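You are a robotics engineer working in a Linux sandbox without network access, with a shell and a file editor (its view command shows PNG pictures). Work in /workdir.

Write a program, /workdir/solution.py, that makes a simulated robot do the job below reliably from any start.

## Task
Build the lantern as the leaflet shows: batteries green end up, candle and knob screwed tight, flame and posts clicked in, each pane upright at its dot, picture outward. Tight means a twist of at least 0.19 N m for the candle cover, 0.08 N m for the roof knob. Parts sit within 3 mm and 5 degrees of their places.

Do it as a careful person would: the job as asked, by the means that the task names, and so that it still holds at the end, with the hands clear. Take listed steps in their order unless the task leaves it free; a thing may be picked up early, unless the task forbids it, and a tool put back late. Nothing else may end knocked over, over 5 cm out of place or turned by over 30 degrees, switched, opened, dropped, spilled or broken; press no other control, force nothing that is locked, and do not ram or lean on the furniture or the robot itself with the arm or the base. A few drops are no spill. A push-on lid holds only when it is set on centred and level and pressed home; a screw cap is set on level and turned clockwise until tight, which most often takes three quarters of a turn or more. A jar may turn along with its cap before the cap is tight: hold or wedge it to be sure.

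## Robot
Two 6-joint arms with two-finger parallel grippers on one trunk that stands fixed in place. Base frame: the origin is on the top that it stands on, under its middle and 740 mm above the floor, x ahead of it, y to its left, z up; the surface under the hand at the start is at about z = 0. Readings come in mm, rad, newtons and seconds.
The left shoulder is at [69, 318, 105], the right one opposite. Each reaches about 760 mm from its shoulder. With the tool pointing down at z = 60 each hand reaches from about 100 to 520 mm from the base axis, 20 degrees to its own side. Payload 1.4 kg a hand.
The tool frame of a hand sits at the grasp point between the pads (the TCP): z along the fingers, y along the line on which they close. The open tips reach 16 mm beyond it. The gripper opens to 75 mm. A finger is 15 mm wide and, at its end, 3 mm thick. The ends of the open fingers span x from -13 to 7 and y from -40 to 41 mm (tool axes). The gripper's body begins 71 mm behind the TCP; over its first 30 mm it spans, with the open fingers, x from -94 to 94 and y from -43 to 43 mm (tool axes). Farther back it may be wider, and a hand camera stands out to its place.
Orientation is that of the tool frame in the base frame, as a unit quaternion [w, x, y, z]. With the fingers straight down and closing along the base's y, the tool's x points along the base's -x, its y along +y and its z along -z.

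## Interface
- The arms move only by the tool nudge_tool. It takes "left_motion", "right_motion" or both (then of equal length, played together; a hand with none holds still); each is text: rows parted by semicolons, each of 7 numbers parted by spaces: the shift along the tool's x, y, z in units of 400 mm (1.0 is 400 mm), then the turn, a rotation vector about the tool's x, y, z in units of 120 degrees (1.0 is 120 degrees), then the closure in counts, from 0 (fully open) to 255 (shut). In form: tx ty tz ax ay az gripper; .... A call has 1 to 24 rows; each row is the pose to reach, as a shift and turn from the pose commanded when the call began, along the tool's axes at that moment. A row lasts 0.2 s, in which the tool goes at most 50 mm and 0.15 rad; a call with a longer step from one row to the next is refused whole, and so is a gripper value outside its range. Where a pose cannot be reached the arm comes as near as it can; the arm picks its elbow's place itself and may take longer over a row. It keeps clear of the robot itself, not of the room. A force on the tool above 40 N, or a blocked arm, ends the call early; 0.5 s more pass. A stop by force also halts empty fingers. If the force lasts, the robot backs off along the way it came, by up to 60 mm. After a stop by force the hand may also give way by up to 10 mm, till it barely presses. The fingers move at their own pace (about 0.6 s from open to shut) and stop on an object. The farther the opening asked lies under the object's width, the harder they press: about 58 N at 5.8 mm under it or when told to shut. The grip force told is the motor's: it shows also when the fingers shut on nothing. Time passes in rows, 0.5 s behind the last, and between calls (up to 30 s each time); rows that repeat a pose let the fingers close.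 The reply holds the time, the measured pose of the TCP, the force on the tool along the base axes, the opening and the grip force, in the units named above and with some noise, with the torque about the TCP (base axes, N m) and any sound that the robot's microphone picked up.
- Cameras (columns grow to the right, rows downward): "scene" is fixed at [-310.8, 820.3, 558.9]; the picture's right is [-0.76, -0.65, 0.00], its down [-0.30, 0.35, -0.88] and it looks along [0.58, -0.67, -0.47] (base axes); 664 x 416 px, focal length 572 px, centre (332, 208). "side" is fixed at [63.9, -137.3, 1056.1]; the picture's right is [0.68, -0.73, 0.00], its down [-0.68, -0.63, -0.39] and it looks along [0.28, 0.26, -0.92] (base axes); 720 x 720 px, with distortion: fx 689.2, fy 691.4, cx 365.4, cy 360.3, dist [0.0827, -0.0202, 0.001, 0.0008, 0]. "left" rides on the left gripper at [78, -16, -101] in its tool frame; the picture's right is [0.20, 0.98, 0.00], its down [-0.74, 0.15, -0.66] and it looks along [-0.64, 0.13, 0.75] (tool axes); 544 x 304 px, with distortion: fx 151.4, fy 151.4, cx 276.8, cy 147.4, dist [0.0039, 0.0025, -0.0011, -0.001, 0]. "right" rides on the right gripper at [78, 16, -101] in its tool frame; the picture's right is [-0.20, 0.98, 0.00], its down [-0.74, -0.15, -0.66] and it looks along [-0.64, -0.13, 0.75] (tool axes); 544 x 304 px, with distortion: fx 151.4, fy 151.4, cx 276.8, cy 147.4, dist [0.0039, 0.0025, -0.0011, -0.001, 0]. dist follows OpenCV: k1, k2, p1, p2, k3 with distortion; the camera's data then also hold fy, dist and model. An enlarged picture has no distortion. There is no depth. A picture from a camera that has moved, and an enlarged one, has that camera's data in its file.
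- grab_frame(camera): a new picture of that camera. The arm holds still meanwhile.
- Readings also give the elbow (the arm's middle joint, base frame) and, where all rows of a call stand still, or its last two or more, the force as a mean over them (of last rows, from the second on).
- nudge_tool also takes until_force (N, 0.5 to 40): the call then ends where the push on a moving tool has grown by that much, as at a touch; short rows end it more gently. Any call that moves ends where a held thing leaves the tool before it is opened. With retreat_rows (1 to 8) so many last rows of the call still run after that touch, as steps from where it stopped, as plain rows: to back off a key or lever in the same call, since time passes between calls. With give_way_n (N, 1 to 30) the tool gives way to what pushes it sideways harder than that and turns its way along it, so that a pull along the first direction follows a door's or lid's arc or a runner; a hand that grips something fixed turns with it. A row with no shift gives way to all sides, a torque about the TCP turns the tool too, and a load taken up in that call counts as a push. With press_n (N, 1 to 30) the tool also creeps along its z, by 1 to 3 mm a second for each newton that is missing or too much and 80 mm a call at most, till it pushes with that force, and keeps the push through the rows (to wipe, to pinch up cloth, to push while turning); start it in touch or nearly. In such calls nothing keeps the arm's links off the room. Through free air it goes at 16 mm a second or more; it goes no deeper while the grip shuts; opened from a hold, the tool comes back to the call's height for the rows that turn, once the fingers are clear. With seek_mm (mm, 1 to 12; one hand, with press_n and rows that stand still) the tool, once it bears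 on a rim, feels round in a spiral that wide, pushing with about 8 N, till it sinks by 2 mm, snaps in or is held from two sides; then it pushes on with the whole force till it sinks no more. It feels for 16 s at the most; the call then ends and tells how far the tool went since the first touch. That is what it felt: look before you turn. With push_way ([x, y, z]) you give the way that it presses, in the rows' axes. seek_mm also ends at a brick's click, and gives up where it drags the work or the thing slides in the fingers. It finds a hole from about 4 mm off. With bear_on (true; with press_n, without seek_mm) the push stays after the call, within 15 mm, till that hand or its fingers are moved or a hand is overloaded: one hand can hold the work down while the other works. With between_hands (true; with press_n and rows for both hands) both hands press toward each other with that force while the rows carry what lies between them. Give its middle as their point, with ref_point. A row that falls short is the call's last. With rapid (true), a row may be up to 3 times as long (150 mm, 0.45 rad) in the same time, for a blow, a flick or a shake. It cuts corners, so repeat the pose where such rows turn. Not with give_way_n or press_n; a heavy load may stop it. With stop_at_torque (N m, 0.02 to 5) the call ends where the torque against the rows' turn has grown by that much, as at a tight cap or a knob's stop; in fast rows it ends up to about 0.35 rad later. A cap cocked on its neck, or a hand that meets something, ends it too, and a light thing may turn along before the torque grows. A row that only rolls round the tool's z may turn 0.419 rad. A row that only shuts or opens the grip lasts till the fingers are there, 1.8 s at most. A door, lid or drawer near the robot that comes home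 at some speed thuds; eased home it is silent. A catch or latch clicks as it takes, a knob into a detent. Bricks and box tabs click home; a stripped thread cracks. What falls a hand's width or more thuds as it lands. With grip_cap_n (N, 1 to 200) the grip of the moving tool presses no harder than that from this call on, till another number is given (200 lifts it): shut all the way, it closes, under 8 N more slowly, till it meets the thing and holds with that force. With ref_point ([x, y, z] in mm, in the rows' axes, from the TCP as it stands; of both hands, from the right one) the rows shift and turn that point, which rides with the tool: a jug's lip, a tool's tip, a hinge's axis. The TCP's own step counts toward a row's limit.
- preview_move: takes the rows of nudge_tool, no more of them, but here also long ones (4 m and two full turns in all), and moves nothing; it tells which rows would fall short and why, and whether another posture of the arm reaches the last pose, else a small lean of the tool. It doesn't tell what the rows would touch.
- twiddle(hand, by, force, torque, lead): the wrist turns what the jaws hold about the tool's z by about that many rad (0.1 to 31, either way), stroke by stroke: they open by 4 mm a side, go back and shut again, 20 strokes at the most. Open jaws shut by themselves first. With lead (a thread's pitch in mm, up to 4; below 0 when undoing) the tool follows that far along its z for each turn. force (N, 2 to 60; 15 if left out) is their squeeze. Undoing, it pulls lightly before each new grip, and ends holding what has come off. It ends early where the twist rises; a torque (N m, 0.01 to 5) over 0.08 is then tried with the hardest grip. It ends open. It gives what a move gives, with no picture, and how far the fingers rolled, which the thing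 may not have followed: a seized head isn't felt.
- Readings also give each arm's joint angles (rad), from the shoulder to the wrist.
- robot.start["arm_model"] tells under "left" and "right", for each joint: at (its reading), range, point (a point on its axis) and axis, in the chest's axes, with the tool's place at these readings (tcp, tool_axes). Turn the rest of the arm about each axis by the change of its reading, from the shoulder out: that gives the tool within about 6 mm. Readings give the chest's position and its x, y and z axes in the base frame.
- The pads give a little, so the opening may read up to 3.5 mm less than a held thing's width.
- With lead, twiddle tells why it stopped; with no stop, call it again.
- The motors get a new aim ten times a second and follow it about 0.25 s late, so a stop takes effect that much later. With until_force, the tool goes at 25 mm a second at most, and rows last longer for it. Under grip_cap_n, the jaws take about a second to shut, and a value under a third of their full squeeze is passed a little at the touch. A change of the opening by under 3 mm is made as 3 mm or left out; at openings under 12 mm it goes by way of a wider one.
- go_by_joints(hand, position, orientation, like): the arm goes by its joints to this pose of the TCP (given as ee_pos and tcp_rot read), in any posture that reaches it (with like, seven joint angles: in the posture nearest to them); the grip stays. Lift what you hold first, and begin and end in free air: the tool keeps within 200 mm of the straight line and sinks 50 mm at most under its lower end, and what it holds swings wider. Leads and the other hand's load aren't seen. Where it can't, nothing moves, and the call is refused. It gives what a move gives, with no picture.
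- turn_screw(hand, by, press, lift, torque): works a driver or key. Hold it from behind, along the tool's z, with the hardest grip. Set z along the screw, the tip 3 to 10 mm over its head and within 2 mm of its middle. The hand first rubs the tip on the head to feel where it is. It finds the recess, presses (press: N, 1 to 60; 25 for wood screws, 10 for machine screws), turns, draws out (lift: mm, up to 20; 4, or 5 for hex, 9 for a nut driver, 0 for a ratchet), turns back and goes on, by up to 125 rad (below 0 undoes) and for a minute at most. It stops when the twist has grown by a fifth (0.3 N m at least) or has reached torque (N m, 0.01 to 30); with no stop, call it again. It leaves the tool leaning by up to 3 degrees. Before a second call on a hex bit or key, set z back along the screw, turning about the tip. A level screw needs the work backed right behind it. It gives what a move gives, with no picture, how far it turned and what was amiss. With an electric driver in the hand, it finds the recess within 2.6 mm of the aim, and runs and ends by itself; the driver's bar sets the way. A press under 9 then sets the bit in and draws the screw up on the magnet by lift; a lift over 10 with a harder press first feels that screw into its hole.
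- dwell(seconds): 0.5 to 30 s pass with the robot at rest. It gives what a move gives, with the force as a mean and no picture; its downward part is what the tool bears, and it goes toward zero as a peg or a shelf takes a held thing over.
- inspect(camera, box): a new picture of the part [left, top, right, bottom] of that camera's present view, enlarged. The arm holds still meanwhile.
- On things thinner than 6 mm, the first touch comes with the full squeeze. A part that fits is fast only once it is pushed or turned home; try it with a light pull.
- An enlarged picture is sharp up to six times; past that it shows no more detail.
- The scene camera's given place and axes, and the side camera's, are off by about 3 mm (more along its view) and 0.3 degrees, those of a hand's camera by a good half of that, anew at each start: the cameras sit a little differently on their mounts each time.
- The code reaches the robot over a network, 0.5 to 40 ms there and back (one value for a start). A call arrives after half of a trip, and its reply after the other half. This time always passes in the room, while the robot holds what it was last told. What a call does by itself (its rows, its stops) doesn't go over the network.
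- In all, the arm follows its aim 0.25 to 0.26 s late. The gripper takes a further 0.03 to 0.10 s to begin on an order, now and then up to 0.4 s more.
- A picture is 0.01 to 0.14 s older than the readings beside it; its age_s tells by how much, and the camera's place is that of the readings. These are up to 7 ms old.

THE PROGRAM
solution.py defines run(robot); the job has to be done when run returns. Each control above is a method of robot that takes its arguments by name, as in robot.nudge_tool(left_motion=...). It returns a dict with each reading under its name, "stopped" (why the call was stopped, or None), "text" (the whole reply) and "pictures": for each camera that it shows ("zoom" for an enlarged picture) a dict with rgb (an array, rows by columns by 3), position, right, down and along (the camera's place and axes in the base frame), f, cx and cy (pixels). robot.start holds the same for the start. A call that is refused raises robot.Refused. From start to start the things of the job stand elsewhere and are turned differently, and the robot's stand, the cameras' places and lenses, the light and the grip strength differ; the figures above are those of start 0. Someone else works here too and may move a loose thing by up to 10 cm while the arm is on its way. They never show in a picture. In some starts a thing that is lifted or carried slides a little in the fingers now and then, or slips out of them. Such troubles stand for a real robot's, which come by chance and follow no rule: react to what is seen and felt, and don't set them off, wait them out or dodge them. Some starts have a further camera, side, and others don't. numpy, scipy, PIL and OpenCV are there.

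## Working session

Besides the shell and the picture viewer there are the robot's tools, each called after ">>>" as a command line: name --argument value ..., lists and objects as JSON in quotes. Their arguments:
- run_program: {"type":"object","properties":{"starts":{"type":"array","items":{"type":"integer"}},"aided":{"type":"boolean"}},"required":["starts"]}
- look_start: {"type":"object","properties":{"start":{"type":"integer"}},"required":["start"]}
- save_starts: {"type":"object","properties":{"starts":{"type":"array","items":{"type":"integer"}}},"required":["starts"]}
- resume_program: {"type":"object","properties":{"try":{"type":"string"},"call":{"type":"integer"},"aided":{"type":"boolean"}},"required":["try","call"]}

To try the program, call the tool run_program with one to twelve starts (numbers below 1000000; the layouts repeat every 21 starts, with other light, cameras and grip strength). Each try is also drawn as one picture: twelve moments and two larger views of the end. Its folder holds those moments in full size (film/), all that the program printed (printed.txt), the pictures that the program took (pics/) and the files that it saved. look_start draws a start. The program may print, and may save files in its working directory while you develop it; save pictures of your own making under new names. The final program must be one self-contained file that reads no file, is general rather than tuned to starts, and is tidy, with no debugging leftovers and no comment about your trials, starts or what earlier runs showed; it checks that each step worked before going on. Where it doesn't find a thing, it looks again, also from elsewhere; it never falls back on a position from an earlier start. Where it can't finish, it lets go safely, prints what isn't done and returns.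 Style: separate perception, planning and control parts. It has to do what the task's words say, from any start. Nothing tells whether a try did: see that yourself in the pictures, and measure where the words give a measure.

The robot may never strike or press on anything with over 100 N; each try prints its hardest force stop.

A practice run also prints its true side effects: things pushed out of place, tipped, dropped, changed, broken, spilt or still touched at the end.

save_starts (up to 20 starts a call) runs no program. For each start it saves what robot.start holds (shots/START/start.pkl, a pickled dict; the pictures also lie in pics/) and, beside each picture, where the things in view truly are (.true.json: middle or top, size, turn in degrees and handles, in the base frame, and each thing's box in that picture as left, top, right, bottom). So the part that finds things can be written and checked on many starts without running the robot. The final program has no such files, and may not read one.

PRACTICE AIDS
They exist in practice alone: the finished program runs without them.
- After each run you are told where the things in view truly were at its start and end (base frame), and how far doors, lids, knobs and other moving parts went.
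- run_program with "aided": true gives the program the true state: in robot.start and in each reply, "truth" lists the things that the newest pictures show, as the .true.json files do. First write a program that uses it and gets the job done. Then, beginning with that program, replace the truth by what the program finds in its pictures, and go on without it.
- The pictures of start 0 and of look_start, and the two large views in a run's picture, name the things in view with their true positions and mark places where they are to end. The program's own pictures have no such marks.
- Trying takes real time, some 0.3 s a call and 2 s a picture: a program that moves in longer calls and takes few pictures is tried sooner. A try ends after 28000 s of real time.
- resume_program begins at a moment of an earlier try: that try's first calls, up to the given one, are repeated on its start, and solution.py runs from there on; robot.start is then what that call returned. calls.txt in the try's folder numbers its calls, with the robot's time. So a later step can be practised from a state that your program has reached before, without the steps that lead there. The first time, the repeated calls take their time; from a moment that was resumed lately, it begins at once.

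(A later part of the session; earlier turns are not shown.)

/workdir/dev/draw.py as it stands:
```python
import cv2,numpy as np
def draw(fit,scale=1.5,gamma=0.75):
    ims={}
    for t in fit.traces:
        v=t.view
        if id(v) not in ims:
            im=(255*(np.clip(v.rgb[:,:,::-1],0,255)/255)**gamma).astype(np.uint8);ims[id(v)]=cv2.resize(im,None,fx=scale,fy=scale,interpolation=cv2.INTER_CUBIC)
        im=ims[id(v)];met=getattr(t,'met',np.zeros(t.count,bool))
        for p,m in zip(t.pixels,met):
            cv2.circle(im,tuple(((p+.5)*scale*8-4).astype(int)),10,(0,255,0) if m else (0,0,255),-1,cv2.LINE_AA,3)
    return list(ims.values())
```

```bash
cd /workdir && cat src/f_belief.py src/g_eyes.py dev/aided.py dev/harness.py
```

```text
# ============================================================================
# Perception: the belief about arms, cameras and things
# ============================================================================

class Thing:
    """Something with an uncertain pose on its parent: a hand, another thing, or the table (None)."""

    def __init__(self, kind, local, parent=None):
        self.kind, self.local, self.parent = kind, local, parent
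        self.slot = None


def spreads(sideways=0.0, upward=0.0, tilt=0.0, yaw=0.0):
    return vec(sideways, sideways, upward, tilt, tilt, yaw)


class Belief:
    """One Kalman filter over the poses of all things and cameras, and the errors of the joints.

    A joint's error is the sum of: an offset, a bend under weight, play taken up by weight, play
    taken up by the last motion, and two leftovers that fade as the joint moves far or a little.
    """

    JOINT_SPREADS = np.array([[0.045] * 6, [0, 0.002, 0.002, 0.01, 0.01, 0], [0, 0.004, 0.004, 0.004, 0.003, 0.002],
                              [0.001] + [0.0007] * 5, [0.0035] * 6, [0.0013] + [0.0008] * 5])
    PLAY = vec(0.0023, 0.0005, 0.0005, 0.0005, 0.0006, 0.0005)
    FADES = {4: 0.4, 5: 0.005}

    def __init__(self, start):
        self.x, self.P = np.zeros(0), np.zeros((0, 0))
        self.things, self.cameras, self.feet, self.fingers, self.joint_slots = [], {}, {}, {}, {}
        self.q, self.opening, self.lash, self.features = {}, {}, {}, {}
        for hand in HANDS:
            self.feet[hand] = self._enter(Thing(None, arm_foot(hand)), vec(7, 7, 5, 0.015, 0.015, 0.002))
            self.joint_slots[hand] = self._grow(self.JOINT_SPREADS.ravel())
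            self.x[self.joint_slots[hand]][18:24] = -self.PLAY
            self.fingers[hand] = {side: self._enter(Thing(FINGER_KINDS[side], shift(), hand), spreads(0.15, 0.15, 0.002, 0.002))
                                  for side in (-1, 1)}
            self.q[hand], self.lash[hand] = joints_of(hand, start), np.zeros(6)
        self.read(start)
        for name, picture in start["pictures"].items():
            told = View(name, picture).told
            if name in HANDS:
                camera = Thing(None, inverse(tool_pose(arm_foot(name), self.q[name])) @ told, name)
                self.cameras[name] = self._enter(camera, vec(2, 2, 2.5, 0.005, 0.005, 0.005))
            else:
                self.cameras[name] = self._enter(Thing(None, told), vec(3, 3, 5, 0.005, 0.005, 0.005))

    def _grow(self, spread):
        slot = slice(len(self.x), len(self.x) + len(spread))
        self.x = np.concatenate([self.x, np.zeros(len(spread))])
        self.P = np.pad(self.P, (0, len(spread)))
        self.P[slot, slot] = np.diag(np.square(spread))
        return slot

    def _enter(self, thing, spread):
        thing.slot = self._grow(spread)
        return thing

    def add(self, kind, T, spread, parent=None):
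        thing = self._enter(Thing(kind, T), np.zeros(6))
        self.things.append(thing)
        self.put(thing, T, spread, parent)
        return thing

    def read(self, reading, approach=None):
        """Takes in the arms' readings; approach holds, by hand, the posture that the arm last came from."""
        for hand in HANDS:
            for q in ([approach[hand]] if approach and hand in approach else []) + [joints_of(hand, reading)]:
                self._turn_joints(hand, q)
            self.features[hand] = self._features(hand, self.q[hand])
            self.opening[hand] = float(reading[hand + "_width"])
            for side, finger in self.fingers[hand].items():
                finger.local = shift(0, side * self.opening[hand] / 2, 0)

    def _turn_joints(self, hand, q):
        travel = q - self.q[hand]
        self.q[hand], self.lash[hand] = q, self._lash(hand, q)
        for row, fade in self.FADES.items():
            at = self.joint_slots[hand].start + 6 * row + np.arange(6)
            kept = np.exp(-(np.abs(travel) + min(np.abs(travel).max(), 0.004)) / fade)
            self.x[at] *= kept
            self.P[at] *= kept[:, None]
            self.P[:, at] *= kept
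            self.P[at, at] += (1 - kept ** 2) * self.JOINT_SPREADS[row] ** 2

    def _lash(self, hand, q):
        """To which side each joint's play is taken up after a move to this read posture, from -1 to 1."""
        play = np.maximum(-self.x[self.joint_slots[hand]][18:24], 0.001)
        return np.clip(self.lash[hand] + (q - self.q[hand]) / play, -1, 1)

    def _features(self, hand, q, kept=(1.0, 1.0)):
        torque = joint_screws(arm_foot(hand), q)[1]
        terms = np.ones(6), torque, np.tanh(torque / 0.05), self._lash(hand, q), np.ones(6) * kept[0], np.ones(6) * kept[1]
        return np.hstack([np.diag(term) for term in terms])

    def joint_error(self, hand, q=None):
        """True less read angles: now, or as expected in another read posture."""
        features = self.features[hand]
        if q is not None:
            features = self._features(hand, q, [np.exp(-np.abs(q - self.q[hand]) / fade) for fade in self.FADES.values()])
        return features @ self.x[self.joint_slots[hand]]

    def posture(self, hand):
        return self.q[hand] + self.joint_error(hand)

    def reading_for(self, hand, posture):
        """The reading at which the arm will truly have this posture."""
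        q = posture - self.joint_error(hand)
        for _ in range(4):
            q = posture - self.joint_error(hand, q)
        return q

    def frame(self, node, x=None):
        """The pose of a thing or of a hand's tool in the base frame, for this state."""
        x = self.x if x is None else x
        if node is None:
            return np.eye(4)
        if node in HANDS:
            return tool_pose(self.frame(self.feet[node], x), self.q[node] + self.features[node] @ x[self.joint_slots[node]])
        return self.frame(node.parent, x) @ node.local @ nudge_of(x[node.slot])

    def foot(self, hand):
        return self.frame(self.feet[hand])

    def held(self, hand):
        return next((thing for thing in self.things if thing.parent == hand), None)

    def _slope(self, node):
        """How the node's frame moves with the state, as twists in the base frame."""
        if node is None:
            return np.zeros((6, len(self.x)))
        if node in HANDS:
            J = self._slope(self.feet[node])
            J[:, self.joint_slots[node]] = joint_screws(self.foot(node), self.posture(node))[0] @ self.features[node]
        else:
            J = self._slope(node.parent)
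            J[:, node.slot] = adjoint(self.frame(node))
        return J

    def slope(self, node, other, at):
        """How the node moves against the other with the state, as twists in the frame at."""
        return adjoint(inverse(at)) @ (self._slope(node) - self._slope(other))

    def doubt(self, node, other, point):
        """The spread of a point of the node against the other, along the base axes and about them."""
        G = self.slope(node, other, shift(*point))
        return np.sqrt(np.maximum(np.diag(G @ self.P @ G.T), 0))

    def put(self, thing, T, spread, parent=None, axes=None):
        """Forgets where a thing was; it is now at T, with this spread along the given axes."""
        thing.parent, thing.local = parent, inverse(self.frame(parent)) @ T
        self.x[thing.slot], self.P[thing.slot], self.P[:, thing.slot] = 0, 0, 0
        self.loosen(thing, spread, axes)

    def loosen(self, thing, spread, axes=None):
        """Allows for a thing having moved by this much, along the base axes or along and about given ones."""
        T = self.frame(thing)
        A = adjoint(inverse(T) @ (pose(None, T[:3, 3]) if axes is None else axes)) * spread
        self.P[thing.slot, thing.slot] += A @ A.T

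    def hand_over(self, thing, parent):
        """Lets a thing ride on another parent from where it is."""
        T = self.frame(thing)
        F = np.eye(len(self.x))
        F[thing.slot] = self.slope(thing, parent, T)
        self.P = F @ self.P @ F.T
        thing.parent, thing.local, self.x[thing.slot] = parent, inverse(self.frame(parent)) @ T, 0

    def pin(self, thing, other, T, spread):
        """Takes in that a thing is at T against the other, with this spread (infinite where unknown)."""
        known = np.isfinite(spread)
        here = self.frame(thing)
        at = pose(T[:3, :3], here[:3, 3])
        miss = np.concatenate([T[:3, :3].T @ (T[:3, 3] - here[:3, 3]), -rotvec_of(inverse(T) @ here)])
        G = self.slope(thing, other, at)[known]
        K = np.linalg.solve(G @ self.P @ G.T + np.diag(spread[known] ** 2), G @ self.P).T
        self.correct(K @ miss[known], K @ G @ self.P)

    def correct(self, change, gain):
        self.x = self.x + change
        self.P = self.P - (gain + gain.T) / 2
        for thing in self.things:
            thing.local, self.x[thing.slot] = thing.local @ nudge_of(self.x[thing.slot]), 0

    def balls(self, hand):
        """The balls that fill an arm as it stands."""
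        centres, radii = arm_balls(self.foot(hand), self.posture(hand)[None], hand_balls(hand, self.opening[hand]))
        return centres[0], radii


# ============================================================================
# Perception: looking at things
# ============================================================================

class Eyes:
    """Takes pictures and corrects the belief by them."""

    ENOUGH = 0.42
    BLUR = vec(0.08, 0.08, 0.08, 0.0015, 0.0015, 0.0015)

    def __init__(self, robot, belief):
        self.robot, self.belief = robot, belief
        self.lenses = {name: View(name, picture) for name, picture in robot.start["pictures"].items()}

    def eye(self, camera):
        return self.belief.frame(self.belief.cameras[camera])

    def whole(self, camera):
        return View(camera, self.robot.grab_frame(camera=camera)["pictures"][camera], self.lenses[camera].grey)

    def part(self, camera, box):
        reply = self.robot.inspect(camera=camera, box=[int(round(v)) for v in box])
        return View(camera, reply["pictures"]["zoom"], self.lenses[camera].grey)

    def panorama(self, camera):
        """All that a camera sees, pieced together from enlarged pictures."""
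        lens, count = self.lenses[camera], 3 if camera in HANDS else 2
        size = vec(lens.width, lens.height)
        span = size / (count - 0.1)
        corners = itertools.product(*np.linspace(0, size - span, count).T)
        tiles = [self.robot.inspect(camera=camera, box=[int(v) for v in (*low, *(low + span))])["pictures"]["zoom"] for low in corners]
        focal = tiles[0]["f"]
        gain = focal / lens.focal[0]
        centre, canvas = (lens.centre + 0.5) * gain, np.zeros((*(size[::-1] * gain).astype(int), 3), np.uint8)
        for tile in tiles:
            k = focal / tile["f"]
            warp = np.column_stack([k * np.eye(2), centre - 0.5 - k * vec(tile["cx"] - 0.5, tile["cy"] - 0.5)])
            cv2.warpAffine(np.asarray(tile["rgb"], np.uint8), warp, canvas.shape[1::-1], canvas, borderMode=cv2.BORDER_TRANSPARENT)
        return View(camera, dict(tiles[0], rgb=canvas, f=focal, fy=focal, cx=centre[0], cy=centre[1]), lens.grey)

    def close_up(self, camera, points, margin):
        """An enlarged picture of these points and so many mm around them; None if they are out of view."""
        lens, local = self.lenses[camera], apply(inverse(self.eye(camera)), points)
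        pixels = lens.project(local)
        seen = lens.inside(pixels, 4)
        if not seen.any():
            return None
        size = vec(lens.width, lens.height)
        border = margin * lens.focal[0] / local[seen, 2].min()
        low, high = pixels[seen].min(0) - border, pixels[seen].max(0) + border
        half = size / 2 * np.clip(((high - low) / size).max(), 1 / 6, 1)
        middle = np.clip((low + high) / 2, half, size - half)
        return self.part(camera, np.concatenate([middle - half, middle + half]))

    def screens(self, camera, x=None):
        """What may hide something from a camera: bodies in its frame, and the arms' balls."""
        belief = self.belief
        back = inverse(belief.frame(belief.cameras[camera], x))
        things = belief.things + [finger for hand in HANDS for finger in belief.fingers[hand].values()]
        bodies = {thing: (back @ belief.frame(thing, x), thing.kind.shape.solids, thing.kind.skin) for thing in things}
        bodies.update({hand: (back @ belief.frame(hand, x), PALM, 2.0) for hand in HANDS})
        centres, radii = (np.concatenate(a) for a in zip(*([b[-COARSE_BALLS:] for b in belief.balls(hand)] for hand in HANDS)))
        centres = apply(back, centres)
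        outside = np.linalg.norm(centres, axis=1) > radii + 3
        return bodies, (centres[outside], radii[outside])

    def sees(self, camera, points, but=()):
        """Which of these points a camera has in view."""
        local = apply(inverse(self.eye(camera)), points)
        bodies, balls = self.screens(camera)
        covered = hidden(local, [body for thing, body in bodies.items() if thing not in but], balls)
        return self.lenses[camera].inside(self.lenses[camera].project(local), 4) & ~covered

    def study(self, view, things, commit=True):
        """Corrects the belief by a picture. Tells for each thing in view the share of its edges that were found."""
        shares, things = {}, list(things)
        if view is None:
            return shares
        while things:
            fit, K = self.fit(view, things)
            seen = {t: share for t, share, count in zip(things, fit.support, fit.counts) if count >= 8}
            shares.update(seen)
            if not seen:
                break
            worst = min(seen, key=seen.get)
            if seen[worst] >= self.ENOUGH:
                if commit:
                    self.belief.correct(K @ fit.x, K @ (np.eye(len(fit.x)) - fit.cov) @ K.T)
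                break
            things = [t for t in seen if t is not worst]
        return shares

    def fit(self, view, things):
        """Fits things to a picture. Gives the fit, and how the state follows from its unknowns."""
        belief, camera = self.belief, self.belief.cameras[view.camera]
        middles = [shift(*t.kind.middle) for t in things]
        weight = np.tile(vec(1, 1, 1, 50, 50, 50), len(things))
        G = np.vstack([belief.slope(t, camera, belief.frame(t) @ M) for t, M in zip(things, middles)]) * weight[:, None]
        blur = (np.tile(self.BLUR, len(things)) * weight) ** 2
        values, vectors = np.linalg.eigh(G @ belief.P @ G.T + np.diag(blur))
        standard = vectors / np.sqrt(values)
        K, B = belief.P @ G.T @ standard, (blur / weight)[:, None] * standard

        def places(u):
            x = belief.x + K @ u
            back = inverse(belief.frame(camera, x))
            return [back @ belief.frame(t, x) @ M @ nudge_of(b) @ inverse(M) for t, M, b in zip(things, middles, (B @ u).reshape(-1, 6))]

        def screens(u):
            bodies, balls = self.screens(view.camera, x=belief.x + K @ u)
            return [([body for other, body in bodies.items() if other is not t], balls) for t in things]

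        return Fit([(view, t.kind.shape) for t in things], places, screens, len(values)), K

    def look(self, cameras, things, points, margin=14):
        """Studies a close-up of these points from each camera that has them in view; tells the best shares."""
        best = {}
        for camera in cameras:
            if camera in self.lenses and self.sees(camera, points, but=things).any():
                for thing, share in self.study(self.close_up(camera, points, margin), things).items():
                    best[thing] = max(best.get(thing, 0), share)
        return best
import time,sys;sys.path.insert(0,'/workdir/dev')
from lib import *
import lib,harness,scene
from harness import log,checkpoint
class S: pass
lib.FIXTURES.append(Solid(np.vstack([box_corners((550,900),(-900,900),(0,)),box_corners((640,900),(-900,900),(330,))])))
def setup(robot):
    b=Belief(robot.start);eyes=Eyes(robot,b);arms=Arms(robot,b)
    for h in HANDS:
        arms.anchor(h);q=b.posture(h);arms.follow(h,[q-vec(0,.5,0,0,0,0),REST])
    T={}
    for c in('scene','side'):
        v=eyes.whole(c);T.update({(t['name'],tuple(t['centre'])):t for t in robot.truth})
    th=scene.fill(b,T.values())
    th[KNOB]=[b.add(KNOB,standing(320,-143),spreads(3,.1,.002,.01))];th[BAR]=[b.add(BAR,standing(263,-88,0,-1.585),spreads(3,.1,.002,.02))]
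    def grey(name):
        lens=eyes.lenses[name];v=eyes.whole(name);g=np.array([[x,y,0.] for x in range(60,540,10) for y in range(-400,400,10)]);px=v.project(apply(inverse(eyes.eye(name)),g))[eyes.sees(name,g)]
        lens.grey=np.log(np.median(sample(v.rgb,px),0)+8);log(name,np.exp(lens.grey)-8,len(px))
    grey('scene');grey('side');done=set()
    base=th[BASE][0];big=[base]+th[ROOF]+th[FRAME]+th[COVER]
    for c in('scene','side'):
        for t in big: eyes.look([c],[t],apply(b.frame(t),t.kind.corners))
    def visit(h,t,things,az,el,d):
        P=apply(b.frame(t),t.kind.middle);want=d*vec(math.cos(az)*math.cos(el),math.sin(az)*math.cos(el),math.sin(el))
        q=viewpoint(eyes,h,[P],lambda o:(np.linalg.norm(o-want,axis=1)/60)**2,Room(b,h),ignore=[t],margin=45)
        arms.go(h,q,margin=45)
        if h not in done: grey(h);done.add(h)
        for u in things: eyes.look([h],[u],apply(b.frame(u),u.kind.corners),margin=12+3*b.doubt(u,b.cameras[h],P)[:3].max())
    for h in HANDS:
        s=SIDE[h]
        for k,(az,el,d) in enumerate(((2.2*s,1.0,330),(1.2*s,1.1,300),(2*s,.7,300))):
            visit(h,base,[base],az,el,d)
            F=b.frame(h)
            if k<2: eyes.study(eyes.close_up(h,apply(F,box_corners((-20,7),(-55,55),(-30,16))),5),b.fingers[h].values())
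        if h=='right':
            for az,el,d in((-2.2,.9,200),(3.1,.5,200),(-1.3,.4,180)): visit(h,th[KNOB][0],th[KNOB],az,el,d)
            for az,el,d in((-2.2,.5,200),(3.1,.4,200)): visit(h,th[FRAME][0],th[FRAME],az,el,d)
        arms.go(h,REST)
    return b,eyes,arms,th

"""dev: logging wrappers, checkpoints"""
import os,pickle,time,sys,copy
import numpy as np,cv2
import lib
from draw import draw
np.set_printoptions(precision=2,suppress=True,linewidth=220)
LOG=open('log.txt','a');T0=time.time()
def log(*a):
    print(*a,file=LOG);LOG.flush()
class Wrap:
    calls=0;sim=0
    def __init__(s,r,n=0): s.r=r;s.start=r.start;s.Refused=r.Refused;Wrap.calls=n;s.truth=None
    def __getattr__(s,name):
        f=getattr(s.r,name)
        def g(**k):
            Wrap.calls+=1
            out=f(**k)
            if out.get('truth'): s.truth=out['truth']
            if 'time_s' in out: Wrap.sim=out['time_s']
            if name not in('inspect','grab_frame'):
                h=k.get('hand') or ('left' if 'left_motion' in k else 'right');rows=k.get(h+'_motion','').count(';')+1
                txt=' | '.join(l for l in out['text'].split('\n') if l.strip() and not l.startswith(('stops so far','left_','right_','time_s','chest','left joints','right joints')))
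                log(f"  c{Wrap.calls} t{Wrap.sim:.1f} {name} {h} rows{rows}",{a:b for a,b in k.items() if a not in('left_motion','right_motion','hand','position','orientation')} or '','pos',out[h+'_ee_pos'],'F',out[h+'_force'],'M',out[h+'_ft_torque'],'w',out[h+'_width'],out[h+'_grip_force'],'STOP '+out['stopped'] if out['stopped'] else '',txt[:400])
            return out
        return g
lib.trace=lambda *a:log('    ',*[np.array(x) if isinstance(x,tuple) else x for x in a])
KEEP=[];SAVE={'views':False,'pics':True}
_fit=lib.Eyes.fit;_study=lib.Eyes.study;N=[0];FITS=[]
def fit(self,view,things):
    f,K=_fit(self,view,things);FITS.append((f,list(things)));return f,K
def study(self,view,things,*a,**k):
    FITS.clear();out=_study(self,view,things,*a,**k)
    if FITS:
        N[0]+=1;f,th=FITS[-1];name=f'{Wrap.calls:04d}_{N[0]:03d}'
        log(f'  v{name} {view.camera} f{view.focal[0]:.0f}',' '.join(f'{t.kind.name}:{s:.2f}' for t,s in out.items()),'n',FITS[0][0].counts,'chi %.1f'%(f.x@f.x))
        if SAVE['pics']:
            os.makedirs('dbg',exist_ok=True);ims=[draw(g,1.3)[0] for g in([FITS[0][0]])];cv2.imwrite(f'dbg/{name}.jpg',ims[0])
        if SAVE['views']:
            os.makedirs('views',exist_ok=True);f,th=FITS[0];v=copy.copy(view);v.rgb=v.rgb.astype(np.uint8)
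            pickle.dump((v,[(t.kind.name,T,s,c,sc) for t,T,s,c,sc in zip(th,f.places(f.x),f.support,f.counts,f.screens(f.x))]),open(f'views/{name}.pkl','wb'))
    return out
lib.Eyes.fit=fit;lib.Eyes.study=study

# ---- checkpoints
import io
def _kinds():
    K={k.name:k for k in vars(lib).values() if isinstance(k,lib.Kind)};K.update({k.name:k for k in lib.PANES.values()})
    K.update({f'finger{s}':k for s,k in lib.FINGER_KINDS.items()});return K
class _P(pickle.Pickler):
    def persistent_id(s,o):
        if isinstance(o,lib.Kind): return next(n for n,k in s.K.items() if k is o)
        if isinstance(o,Wrap): return '#robot'
class _U(pickle.Unpickler):
    def persistent_load(s,n): return s.robot if n=='#robot' else s.K[n]
def checkpoint(state,label):
    os.makedirs('cp',exist_ok=True)
    with open(f'cp/{Wrap.calls}.pkl','wb') as f:
        p=_P(f);p.K=_kinds();p.dump(state)
    log(f'=== CP {Wrap.calls} t{Wrap.sim:.0f} real{time.time()-T0:.0f} cpu{time.process_time():.0f} {label}')
def load(path,robot=None):
    u=_U(open(path,'rb'));u.K=_kinds();u.robot=robot;return u.load()
def resumed(robot):
    """state from dev/resume.txt ('run call') if this is a resumed try"""
    if robot.start.get('time_s',1)==0: return None
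    run,call=open('/workdir/dev/resume.txt').read().split()[:2];Wrap.calls=int(call)
    log('RESUMED',run,call);return load(f'/workdir/runs/{run}/cp/{call}.pkl',robot)
_play=lib.Arms.play
def play(self,hand,aims,*a,**k):
    out=_play(self,hand,aims,*a,**k);F=lib.arm_foot(hand)
    LAG.append((hand,self.aim[hand]-self.belief.q[hand]));return out
LAG=[];lib.Arms.play=play
```

>>> run_program --starts '[116,117,118,119,120,121,122,123,124,125]' --aided true

```text
start 116: the program ran to its end; ended at 45 s after 114 calls; force stops 0; side effects: none; picture: runs/024_start116/film.png
truly, at the start (base frame, mm): lantern base middle [327.0, 105.0, 19.0], turned 88.0 degrees; battery middle [222.0, 204.0, 25.0], turned 179.0 degrees; battery middle [196.0, -79.0, 25.0], turned -158.0 degrees; battery middle [305.0, -149.0, 25.0], turned -101.0 degrees; giraffe pane middle [269.0, 354.0, 60.0], turned -71.0 degrees; fish pane middle [311.0, 495.0, 60.0], turned -71.0 degrees; flower pane middle [235.0, 469.0, 60.0], turned -71.0 degrees; butterfly pane middle [349.0, 381.0, 60.0], turned -71.0 degrees; top frame middle [430.0, -183.0, 22.0], turned -88.0 degrees; lantern roof middle [479.0, 55.0, 35.0], turned -90.0 degrees; candle cover middle [351.0, -50.0, 31.0], turned -98.0 degrees; flame tip middle [385.0, 223.0, 6.0], turned -53.0 degrees; lantern post middle [473.0, 371.0, 71.0], turned -86.0 degrees; lantern post middle [476.0, 320.0, 71.0], turned -86.0 degrees; lantern post middle [479.0, 268.0, 71.0], turned -86.0 degrees; lantern post middle [483.0, 216.0, 71.0], turned -86.0 degrees
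truly, at the end (base frame, mm): lantern base middle [327.0, 105.0, 19.0], turned 88.0 degrees; battery middle [222.0, 204.0, 25.0], turned 179.0 degrees; battery middle [196.0, -79.0, 25.0], turned -158.0 degrees; battery middle [305.0, -149.0, 25.0], turned -101.0 degrees; giraffe pane middle [269.0, 354.0, 60.0], turned -71.0 degrees; fish pane middle [311.0, 495.0, 60.0], turned -71.0 degrees; flower pane middle [235.0, 469.0, 60.0], turned -71.0 degrees; butterfly pane middle [349.0, 381.0, 60.0], turned -71.0 degrees; top frame middle [430.0, -183.0, 22.0], turned -88.0 degrees; lantern roof middle [479.0, 55.0, 35.0], turned -90.0 degrees; candle cover middle [351.0, -50.0, 31.0], turned -98.0 degrees; flame tip middle [385.0, 223.0, 6.0], turned -53.0 degrees; lantern post middle [473.0, 371.0, 71.0], turned -86.0 degrees; lantern post middle [476.0, 320.0, 71.0], turned -86.0 degrees; lantern post middle [479.0, 268.0, 71.0], turned -86.0 degrees; lantern post middle [483.0, 216.0, 71.0], turned -86.0 degrees

start 117: the program ran to its end; ended at 48 s after 114 calls; force stops 0; side effects: none; picture: runs/024_start117/film.png
truly, at the start (base frame, mm): lantern base middle [230.0, 118.0, 19.0], turned 176.0 degrees; battery middle [337.0, -151.0, 25.0], turned 71.0 degrees; battery middle [467.0, 160.0, 25.0], turned 2.0 degrees; battery middle [166.0, -34.0, 25.0], turned 24.0 degrees; giraffe pane middle [193.0, 290.0, 60.0], turned -88.0 degrees; fish pane middle [274.0, 413.0, 60.0], turned -88.0 degrees; flower pane middle [194.0, 410.0, 60.0], turned -88.0 degrees; butterfly pane middle [278.0, 293.0, 60.0], turned -88.0 degrees; top frame middle [447.0, -187.0, 22.0], turned -60.0 degrees; lantern roof middle [479.0, 55.0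, 35.0], turned -90.0 degrees; candle cover middle [125.0, -103.0, 31.0], turned 8.0 degrees; flame tip middle [367.0, 43.0, 6.0], turned -156.0 degrees; lantern post middle [409.0, 508.0, 71.0], turned -89.0 degrees; lantern post middle [410.0, 456.0, 71.0], turned -89.0 degrees; lantern post middle [410.0, 404.0, 71.0], turned -89.0 degrees; lantern post middle [411.0, 352.0, 71.0], turned -89.0 degrees
truly, at the end (base frame, mm): lantern base middle [230.0, 118.0, 19.0], turned 176.0 degrees; battery middle [337.0, -151.0, 25.0], turned 71.0 degrees; battery middle [467.0, 160.0, 25.0], turned 2.0 degrees; battery middle [166.0, -34.0, 25.0], turned 24.0 degrees; giraffe pane middle [193.0, 290.0, 60.0], turned -88.0 degrees; fish pane middle [274.0, 413.0, 60.0], turned -88.0 degrees; flower pane middle [194.0, 410.0, 60.0], turned -88.0 degrees; butterfly pane middle [278.0, 293.0, 60.0], turned -88.0 degrees; top frame middle [447.0, -187.0, 22.0], turned -60.0 degrees; lantern roof middle [479.0, 55.0, 35.0], turned -90.0 degrees; candle cover middle [125.0, -103.0, 31.0], turned 8.0 degrees; flame tip middle [367.0, 43.0, 6.0], turned -156.0 degrees; lantern post middle [409.0, 508.0, 71.0], turned -89.0 degrees; lantern post middle [410.0, 456.0, 71.0], turned -89.0 degrees; lantern post middle [410.0, 404.0, 71.0], turned -89.0 degrees; lantern post middle [411.0, 352.0, 71.0], turned -89.0 degrees

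start 118: the program ran to its end; ended at 48 s after 114 calls; force stops 0; side effects: none; picture: runs/024_start118/film.png
truly, at the start (base frame, mm): lantern base middle [236.0, 214.0, 19.0], turned -90.0 degrees; battery middle [47.0, -68.0, 25.0], turned 154.0 degrees; battery middle [82.0, -73.0, 25.0], turned 91.0 degrees; battery middle [305.0, 115.0, 25.0], turned 82.0 degrees; giraffe pane middle [256.0, 389.0, 60.0], turned -64.0 degrees; fish pane middle [273.0, 530.0, 59.0], turned -64.0 degrees; flower pane middle [207.0, 499.0, 59.0], turned -64.0 degrees; butterfly pane middle [332.0, 426.0, 60.0], turned -64.0 degrees; top frame middle [371.0, -89.0, 22.0], turned -83.0 degrees; lantern roof middle [411.0, 125.0, 35.0], turned -82.0 degrees; candle cover middle [104.0, 73.0, 31.0], turned -58.0 degrees; flame tip middle [409.0, 7.0, 6.0], turned 21.0 degrees; lantern post middle [427.0, 481.0, 71.0], turned -85.0 degrees; lantern post middle [431.0, 429.0, 71.0], turned -85.0 degrees; lantern post middle [436.0, 377.0, 71.0], turned -85.0 degrees; lantern post middle [440.0, 325.0, 71.0], turned -85.0 degrees
truly, at the end (base frame, mm): lantern base middle [236.0, 214.0, 19.0], turned -90.0 degrees; battery middle [47.0, -68.0, 25.0], turned 154.0 degrees; battery middle [82.0, -73.0, 25.0], turned 91.0 degrees; battery middle [305.0, 115.0, 25.0], turned 82.0 degrees; giraffe pane middle [256.0, 389.0, 60.0], turned -64.0 degrees; fish pane middle [273.0, 530.0, 59.0], turned -64.0 degrees; flower pane middle [207.0, 499.0, 59.0], turned -64.0 degrees; butterfly pane middle [332.0, 426.0, 60.0], turned -64.0 degrees; top frame middle [371.0, -89.0, 22.0], turned -83.0 degrees; lantern roof middle [411.0, 125.0, 35.0], turned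 -82.0 degrees; candle cover middle [104.0, 73.0, 31.0], turned -58.0 degrees; flame tip middle [409.0, 7.0, 6.0], turned 21.0 degrees; lantern post middle [427.0, 481.0, 71.0], turned -85.0 degrees; lantern post middle [431.0, 429.0, 71.0], turned -85.0 degrees; lantern post middle [436.0, 377.0, 71.0], turned -85.0 degrees; lantern post middle [440.0, 325.0, 71.0], turned -85.0 degrees

start 119: the program ran to its end; ended at 48 s after 114 calls; force stops 0; side effects: none; picture: runs/024_start119/film.png
truly, at the start (base frame, mm): lantern base middle [225.0, 174.0, 19.0], turned -84.0 degrees; battery middle [452.0, 305.0, 25.0], turned 111.0 degrees; battery middle [75.0, -156.0, 25.0], turned 177.0 degrees; battery middle [56.0, 146.0, 25.0], turned -65.0 degrees; giraffe pane middle [193.0, 347.0, 60.0], turned -84.0 degrees; fish pane middle [264.0, 475.0, 60.0], turned -84.0 degrees; flower pane middle [185.0, 466.0, 60.0], turned -84.0 degrees; butterfly pane middle [277.0, 356.0, 60.0], turned -84.0 degrees; top frame middle [399.0, -128.0, 22.0], turned -76.0 degrees; lantern roof middle [417.0, 162.0, 35.0], turned 80.0 degrees; candle cover middle [320.0, 20.0, 31.0], turned -75.0 degrees; flame tip middle [146.0, -86.0, 6.0], turned 56.0 degrees; lantern post middle [364.0, 510.0, 71.0], turned -85.0 degrees; lantern post middle [369.0, 459.0, 71.0], turned -85.0 degrees; lantern post middle [373.0, 407.0, 71.0], turned -85.0 degrees; lantern post middle [377.0, 355.0, 71.0], turned -85.0 degrees
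truly, at the end (base frame, mm): lantern base middle [225.0, 174.0, 19.0], turned -84.0 degrees; battery middle [452.0, 305.0, 25.0], turned 111.0 degrees; battery middle [75.0, -156.0, 25.0], turned 177.0 degrees; battery middle [56.0, 146.0, 25.0], turned -65.0 degrees; giraffe pane middle [193.0, 347.0, 60.0], turned -84.0 degrees; fish pane middle [264.0, 475.0, 60.0], turned -84.0 degrees; flower pane middle [185.0, 466.0, 60.0], turned -84.0 degrees; butterfly pane middle [277.0, 356.0, 60.0], turned -84.0 degrees; top frame middle [399.0, -128.0, 22.0], turned -76.0 degrees; lantern roof middle [417.0, 162.0, 35.0], turned 80.0 degrees; candle cover middle [320.0, 20.0, 31.0], turned -75.0 degrees; flame tip middle [146.0, -86.0, 6.0], turned 56.0 degrees; lantern post middle [364.0, 510.0, 71.0], turned -85.0 degrees; lantern post middle [369.0, 459.0, 71.0], turned -85.0 degrees; lantern post middle [373.0, 407.0, 71.0], turned -85.0 degrees; lantern post middle [377.0, 355.0, 71.0], turned -85.0 degrees

start 120: the program ran to its end; ended at 48 s after 114 calls; force stops 0; side effects: none; picture: runs/024_start120/film.png
truly, at the start (base frame, mm): lantern base middle [292.0, -66.0, 19.0], turned -82.0 degrees; battery middle [186.0, -44.0, 25.0], turned 56.0 degrees; battery middle [128.0, -321.0, 25.0], turned 118.0 degrees; battery middle [406.0, -243.0, 25.0], turned -41.0 degrees; giraffe pane middle [188.0, 114.0, 60.0], turned -88.0 degrees; fish pane middle [267.0, 237.0, 60.0], turned -88.0 degrees; flower pane middle [187.0, 234.0, 60.0], turned -88.0 degrees; butterfly pane middle [272.0, 117.0, 60.0], turned -88.0 degrees; top frame middle [495.0, -358.0, 22.0], turned -96.0 degrees; lantern roof middle [471.0, -85.0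, 35.0], turned -5.0 degrees; candle cover middle [464.0, -242.0, 31.0], turned -94.0 degrees; flame tip middle [376.0, -285.0, 6.0], turned 170.0 degrees; lantern post middle [471.0, 195.0, 71.0], turned -103.0 degrees; lantern post middle [460.0, 144.0, 71.0], turned -103.0 degrees; lantern post middle [449.0, 94.0, 71.0], turned -103.0 degrees; lantern post middle [437.0, 43.0, 71.0], turned -103.0 degrees
truly, at the end (base frame, mm): lantern base middle [292.0, -66.0, 19.0], turned -82.0 degrees; battery middle [186.0, -44.0, 25.0], turned 56.0 degrees; battery middle [128.0, -321.0, 25.0], turned 118.0 degrees; battery middle [406.0, -243.0, 25.0], turned -41.0 degrees; giraffe pane middle [188.0, 114.0, 60.0], turned -88.0 degrees; fish pane middle [267.0, 237.0, 60.0], turned -88.0 degrees; flower pane middle [187.0, 234.0, 60.0], turned -88.0 degrees; butterfly pane middle [272.0, 117.0, 60.0], turned -88.0 degrees; top frame middle [495.0, -358.0, 22.0], turned -96.0 degrees; lantern roof middle [471.0, -85.0, 35.0], turned -5.0 degrees; candle cover middle [464.0, -242.0, 31.0], turned -94.0 degrees; flame tip middle [376.0, -285.0, 6.0], turned 170.0 degrees; lantern post middle [471.0, 195.0, 71.0], turned -103.0 degrees; lantern post middle [460.0, 144.0, 71.0], turned -103.0 degrees; lantern post middle [449.0, 94.0, 71.0], turned -103.0 degrees; lantern post middle [437.0, 43.0, 71.0], turned -103.0 degrees

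start 121: the program ran to its end; ended at 49 s after 114 calls; force stops 0; side effects: none; picture: runs/024_start121/film.png
truly, at the start (base frame, mm): lantern base middle [322.0, 164.0, 19.0], turned -93.0 degrees; battery middle [179.0, 200.0, 25.0], turned 152.0 degrees; battery middle [127.0, 3.0, 25.0], turned -159.0 degrees; battery middle [200.0, 92.0, 25.0], turned 157.0 degrees; giraffe pane middle [233.0, 397.0, 60.0], turned -110.0 degrees; fish pane middle [353.0, 482.0, 60.0], turned -110.0 degrees; flower pane middle [278.0, 509.0, 60.0], turned -110.0 degrees; butterfly pane middle [313.0, 369.0, 60.0], turned -110.0 degrees; top frame middle [472.0, -82.0, 22.0], turned -96.0 degrees; lantern roof middle [479.0, 105.0, 35.0], turned -90.0 degrees; candle cover middle [340.0, 44.0, 31.0], turned -95.0 degrees; flame tip middle [359.0, -41.0, 6.0], turned 90.0 degrees; lantern post middle [508.0, 551.0, 71.0], turned -98.0 degrees; lantern post middle [501.0, 499.0, 71.0], turned -98.0 degrees; lantern post middle [493.0, 448.0, 71.0], turned -98.0 degrees; lantern post middle [486.0, 396.0, 71.0], turned -98.0 degrees
truly, at the end (base frame, mm): lantern base middle [322.0, 164.0, 19.0], turned -93.0 degrees; battery middle [179.0, 200.0, 25.0], turned 152.0 degrees; battery middle [127.0, 3.0, 25.0], turned -159.0 degrees; battery middle [200.0, 92.0, 25.0], turned 157.0 degrees; giraffe pane middle [233.0, 397.0, 60.0], turned -110.0 degrees; fish pane middle [353.0, 482.0, 60.0], turned -110.0 degrees; flower pane middle [278.0, 509.0, 60.0], turned -110.0 degrees; butterfly pane middle [313.0, 369.0, 60.0], turned -110.0 degrees; top frame middle [472.0, -82.0, 22.0], turned -96.0 degrees; lantern roof middle [479.0, 105.0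, 35.0], turned -90.0 degrees; candle cover middle [340.0, 44.0, 31.0], turned -95.0 degrees; flame tip middle [359.0, -41.0, 6.0], turned 90.0 degrees; lantern post middle [508.0, 551.0, 71.0], turned -98.0 degrees; lantern post middle [501.0, 499.0, 71.0], turned -98.0 degrees; lantern post middle [493.0, 448.0, 71.0], turned -98.0 degrees; lantern post middle [486.0, 396.0, 71.0], turned -98.0 degrees

start 122: the program ran to its end; ended at 46 s after 114 calls; force stops 0; side effects: none; picture: runs/024_start122/film.png
truly, at the start (base frame, mm): lantern base middle [307.0, -181.0, 19.0], turned 178.0 degrees; battery middle [466.0, -164.0, 25.0], turned -97.0 degrees; battery middle [470.0, -94.0, 25.0], turned 32.0 degrees; battery middle [287.0, -67.0, 25.0], turned -88.0 degrees; giraffe pane middle [242.0, 15.0, 60.0], turned -66.0 degrees; fish pane middle [270.0, 159.0, 60.0], turned -66.0 degrees; flower pane middle [197.0, 127.0, 60.0], turned -66.0 degrees; butterfly pane middle [319.0, 50.0, 60.0], turned -66.0 degrees; top frame middle [474.0, -472.0, 22.0], turned -110.0 degrees; lantern roof middle [473.0, -270.0, 35.0], turned -80.0 degrees; candle cover middle [187.0, -542.0, 31.0], turned 32.0 degrees; flame tip middle [253.0, -580.0, 6.0], turned -130.0 degrees; lantern post middle [466.0, 217.0, 71.0], turned -111.0 degrees; lantern post middle [448.0, 168.0, 71.0], turned -111.0 degrees; lantern post middle [430.0, 119.0, 71.0], turned -111.0 degrees; lantern post middle [411.0, 71.0, 71.0], turned -111.0 degrees
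truly, at the end (base frame, mm): lantern base middle [307.0, -181.0, 19.0], turned 178.0 degrees; battery middle [466.0, -164.0, 25.0], turned -97.0 degrees; battery middle [470.0, -94.0, 25.0], turned 32.0 degrees; battery middle [287.0, -67.0, 25.0], turned -88.0 degrees; giraffe pane middle [242.0, 15.0, 60.0], turned -66.0 degrees; fish pane middle [270.0, 159.0, 60.0], turned -66.0 degrees; flower pane middle [197.0, 127.0, 60.0], turned -66.0 degrees; butterfly pane middle [319.0, 50.0, 60.0], turned -66.0 degrees; top frame middle [474.0, -472.0, 22.0], turned -110.0 degrees; lantern roof middle [473.0, -270.0, 35.0], turned -80.0 degrees; candle cover middle [187.0, -542.0, 31.0], turned 32.0 degrees; flame tip middle [253.0, -580.0, 6.0], turned -130.0 degrees; lantern post middle [466.0, 217.0, 71.0], turned -111.0 degrees; lantern post middle [448.0, 168.0, 71.0], turned -111.0 degrees; lantern post middle [430.0, 119.0, 71.0], turned -111.0 degrees; lantern post middle [411.0, 71.0, 71.0], turned -111.0 degrees

start 123: the program ran to its end; ended at 49 s after 114 calls; force stops 0; side effects: none; picture: runs/024_start123/film.png
truly, at the start (base frame, mm): lantern base middle [187.0, 144.0, 19.0], turned 7.0 degrees; battery middle [363.0, 238.0, 25.0], turned 73.0 degrees; battery middle [239.0, 30.0, 25.0], turned 128.0 degrees; battery middle [287.0, -265.0, 25.0], turned 109.0 degrees; giraffe pane middle [294.0, 325.0, 60.0], turned -67.0 degrees; fish pane middle [324.0, 468.0, 60.0], turned -67.0 degrees; flower pane middle [251.0, 437.0, 60.0], turned -67.0 degrees; butterfly pane middle [371.0, 358.0, 60.0], turned -67.0 degrees; top frame middle [453.0, -170.0, 22.0], turned -93.0 degrees; lantern roof middle [479.0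, 55.0, 35.0], turned -90.0 degrees; candle cover middle [364.0, -32.0, 31.0], turned 170.0 degrees; flame tip middle [315.0, 95.0, 6.0], turned 178.0 degrees; lantern post middle [500.0, 457.0, 71.0], turned -90.0 degrees; lantern post middle [500.0, 405.0, 71.0], turned -90.0 degrees; lantern post middle [501.0, 353.0, 71.0], turned -90.0 degrees; lantern post middle [501.0, 301.0, 71.0], turned -90.0 degrees
truly, at the end (base frame, mm): lantern base middle [187.0, 144.0, 19.0], turned 7.0 degrees; battery middle [363.0, 238.0, 25.0], turned 73.0 degrees; battery middle [239.0, 30.0, 25.0], turned 128.0 degrees; battery middle [287.0, -265.0, 25.0], turned 109.0 degrees; giraffe pane middle [294.0, 325.0, 60.0], turned -67.0 degrees; fish pane middle [324.0, 468.0, 60.0], turned -67.0 degrees; flower pane middle [251.0, 437.0, 60.0], turned -67.0 degrees; butterfly pane middle [371.0, 358.0, 60.0], turned -67.0 degrees; top frame middle [453.0, -170.0, 22.0], turned -93.0 degrees; lantern roof middle [479.0, 55.0, 35.0], turned -90.0 degrees; candle cover middle [364.0, -32.0, 31.0], turned 170.0 degrees; flame tip middle [315.0, 95.0, 6.0], turned 178.0 degrees; lantern post middle [500.0, 457.0, 71.0], turned -90.0 degrees; lantern post middle [500.0, 405.0, 71.0], turned -90.0 degrees; lantern post middle [501.0, 353.0, 71.0], turned -90.0 degrees; lantern post middle [501.0, 301.0, 71.0], turned -90.0 degrees

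start 124: the program ran to its end; ended at 49 s after 114 calls; force stops 0; side effects: none; picture: runs/024_start124/film.png
truly, at the start (base frame, mm): lantern base middle [198.0, 24.0, 19.0], turned -100.0 degrees; battery middle [523.0, -340.0, 25.0], turned 94.0 degrees; battery middle [182.0, 167.0, 25.0], turned -68.0 degrees; battery middle [363.0, 19.0, 25.0], turned 108.0 degrees; giraffe pane middle [236.0, 223.0, 60.0], turned -90.0 degrees; fish pane middle [320.0, 343.0, 60.0], turned -90.0 degrees; flower pane middle [240.0, 343.0, 60.0], turned -90.0 degrees; butterfly pane middle [320.0, 223.0, 60.0], turned -90.0 degrees; top frame middle [450.0, -241.0, 22.0], turned -88.0 degrees; lantern roof middle [467.0, -63.0, 35.0], turned -84.0 degrees; candle cover middle [349.0, -120.0, 31.0], turned -90.0 degrees; flame tip middle [270.0, -221.0, 22.0], turned 101.0 degrees; lantern post middle [441.0, 366.0, 71.0], turned -72.0 degrees; lantern post middle [457.0, 316.0, 71.0], turned -72.0 degrees; lantern post middle [473.0, 267.0, 71.0], turned -72.0 degrees; lantern post middle [489.0, 217.0, 71.0], turned -72.0 degrees
truly, at the end (base frame, mm): lantern base middle [198.0, 24.0, 19.0], turned -100.0 degrees; battery middle [523.0, -340.0, 25.0], turned 94.0 degrees; battery middle [182.0, 167.0, 25.0], turned -68.0 degrees; battery middle [363.0, 19.0, 25.0], turned 108.0 degrees; giraffe pane middle [236.0, 223.0, 60.0], turned -90.0 degrees; fish pane middle [320.0, 343.0, 60.0], turned -90.0 degrees; flower pane middle [240.0, 343.0, 60.0], turned -90.0 degrees; butterfly pane middle [320.0, 223.0, 60.0], turned -90.0 degrees; top frame middle [450.0, -241.0, 22.0], turned -88.0 degrees; lantern roof middle [467.0,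 -63.0, 35.0], turned -84.0 degrees; candle cover middle [349.0, -120.0, 31.0], turned -90.0 degrees; flame tip middle [270.0, -221.0, 22.0], turned 101.0 degrees; lantern post middle [441.0, 366.0, 71.0], turned -72.0 degrees; lantern post middle [457.0, 316.0, 71.0], turned -72.0 degrees; lantern post middle [473.0, 267.0, 71.0], turned -72.0 degrees; lantern post middle [489.0, 217.0, 71.0], turned -72.0 degrees

start 125: the program ran to its end; ended at 46 s after 114 calls; force stops 0; side effects: none; picture: runs/024_start125/film.png
truly, at the start (base frame, mm): lantern base middle [294.0, 166.0, 19.0], turned -93.0 degrees; battery middle [182.0, 178.0, 25.0], turned 104.0 degrees; battery middle [99.0, 39.0, 25.0], turned -159.0 degrees; battery middle [415.0, -40.0, 25.0], turned 145.0 degrees; giraffe pane middle [227.0, 328.0, 60.0], turned -65.0 degrees; fish pane middle [252.0, 473.0, 60.0], turned -65.0 degrees; flower pane middle [180.0, 439.0, 60.0], turned -65.0 degrees; butterfly pane middle [304.0, 364.0, 60.0], turned -65.0 degrees; top frame middle [475.0, -153.0, 22.0], turned -120.0 degrees; lantern roof middle [464.0, 154.0, 35.0], turned 13.0 degrees; candle cover middle [492.0, 1.0, 31.0], turned -45.0 degrees; flame tip middle [375.0, 33.0, 6.0], turned -7.0 degrees; lantern post middle [437.0, 462.0, 71.0], turned -80.0 degrees; lantern post middle [448.0, 403.0, 72.0], turned -80.0 degrees; lantern post middle [456.0, 359.0, 71.0], turned -80.0 degrees; lantern post middle [465.0, 308.0, 71.0], turned -80.0 degrees
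truly, at the end (base frame, mm): lantern base middle [294.0, 166.0, 19.0], turned -93.0 degrees; battery middle [182.0, 178.0, 25.0], turned 104.0 degrees; battery middle [99.0, 39.0, 25.0], turned -159.0 degrees; battery middle [415.0, -40.0, 25.0], turned 145.0 degrees; giraffe pane middle [227.0, 328.0, 60.0], turned -65.0 degrees; fish pane middle [252.0, 473.0, 60.0], turned -65.0 degrees; flower pane middle [180.0, 439.0, 60.0], turned -65.0 degrees; butterfly pane middle [304.0, 364.0, 60.0], turned -65.0 degrees; top frame middle [475.0, -153.0, 22.0], turned -120.0 degrees; lantern roof middle [464.0, 154.0, 35.0], turned 13.0 degrees; candle cover middle [492.0, 1.0, 31.0], turned -45.0 degrees; flame tip middle [375.0, 33.0, 6.0], turned -7.0 degrees; lantern post middle [437.0, 462.0, 71.0], turned -80.0 degrees; lantern post middle [448.0, 403.0, 72.0], turned -80.0 degrees; lantern post middle [456.0, 359.0, 71.0], turned -80.0 degrees; lantern post middle [465.0, 308.0, 71.0], turned -80.0 degrees
```

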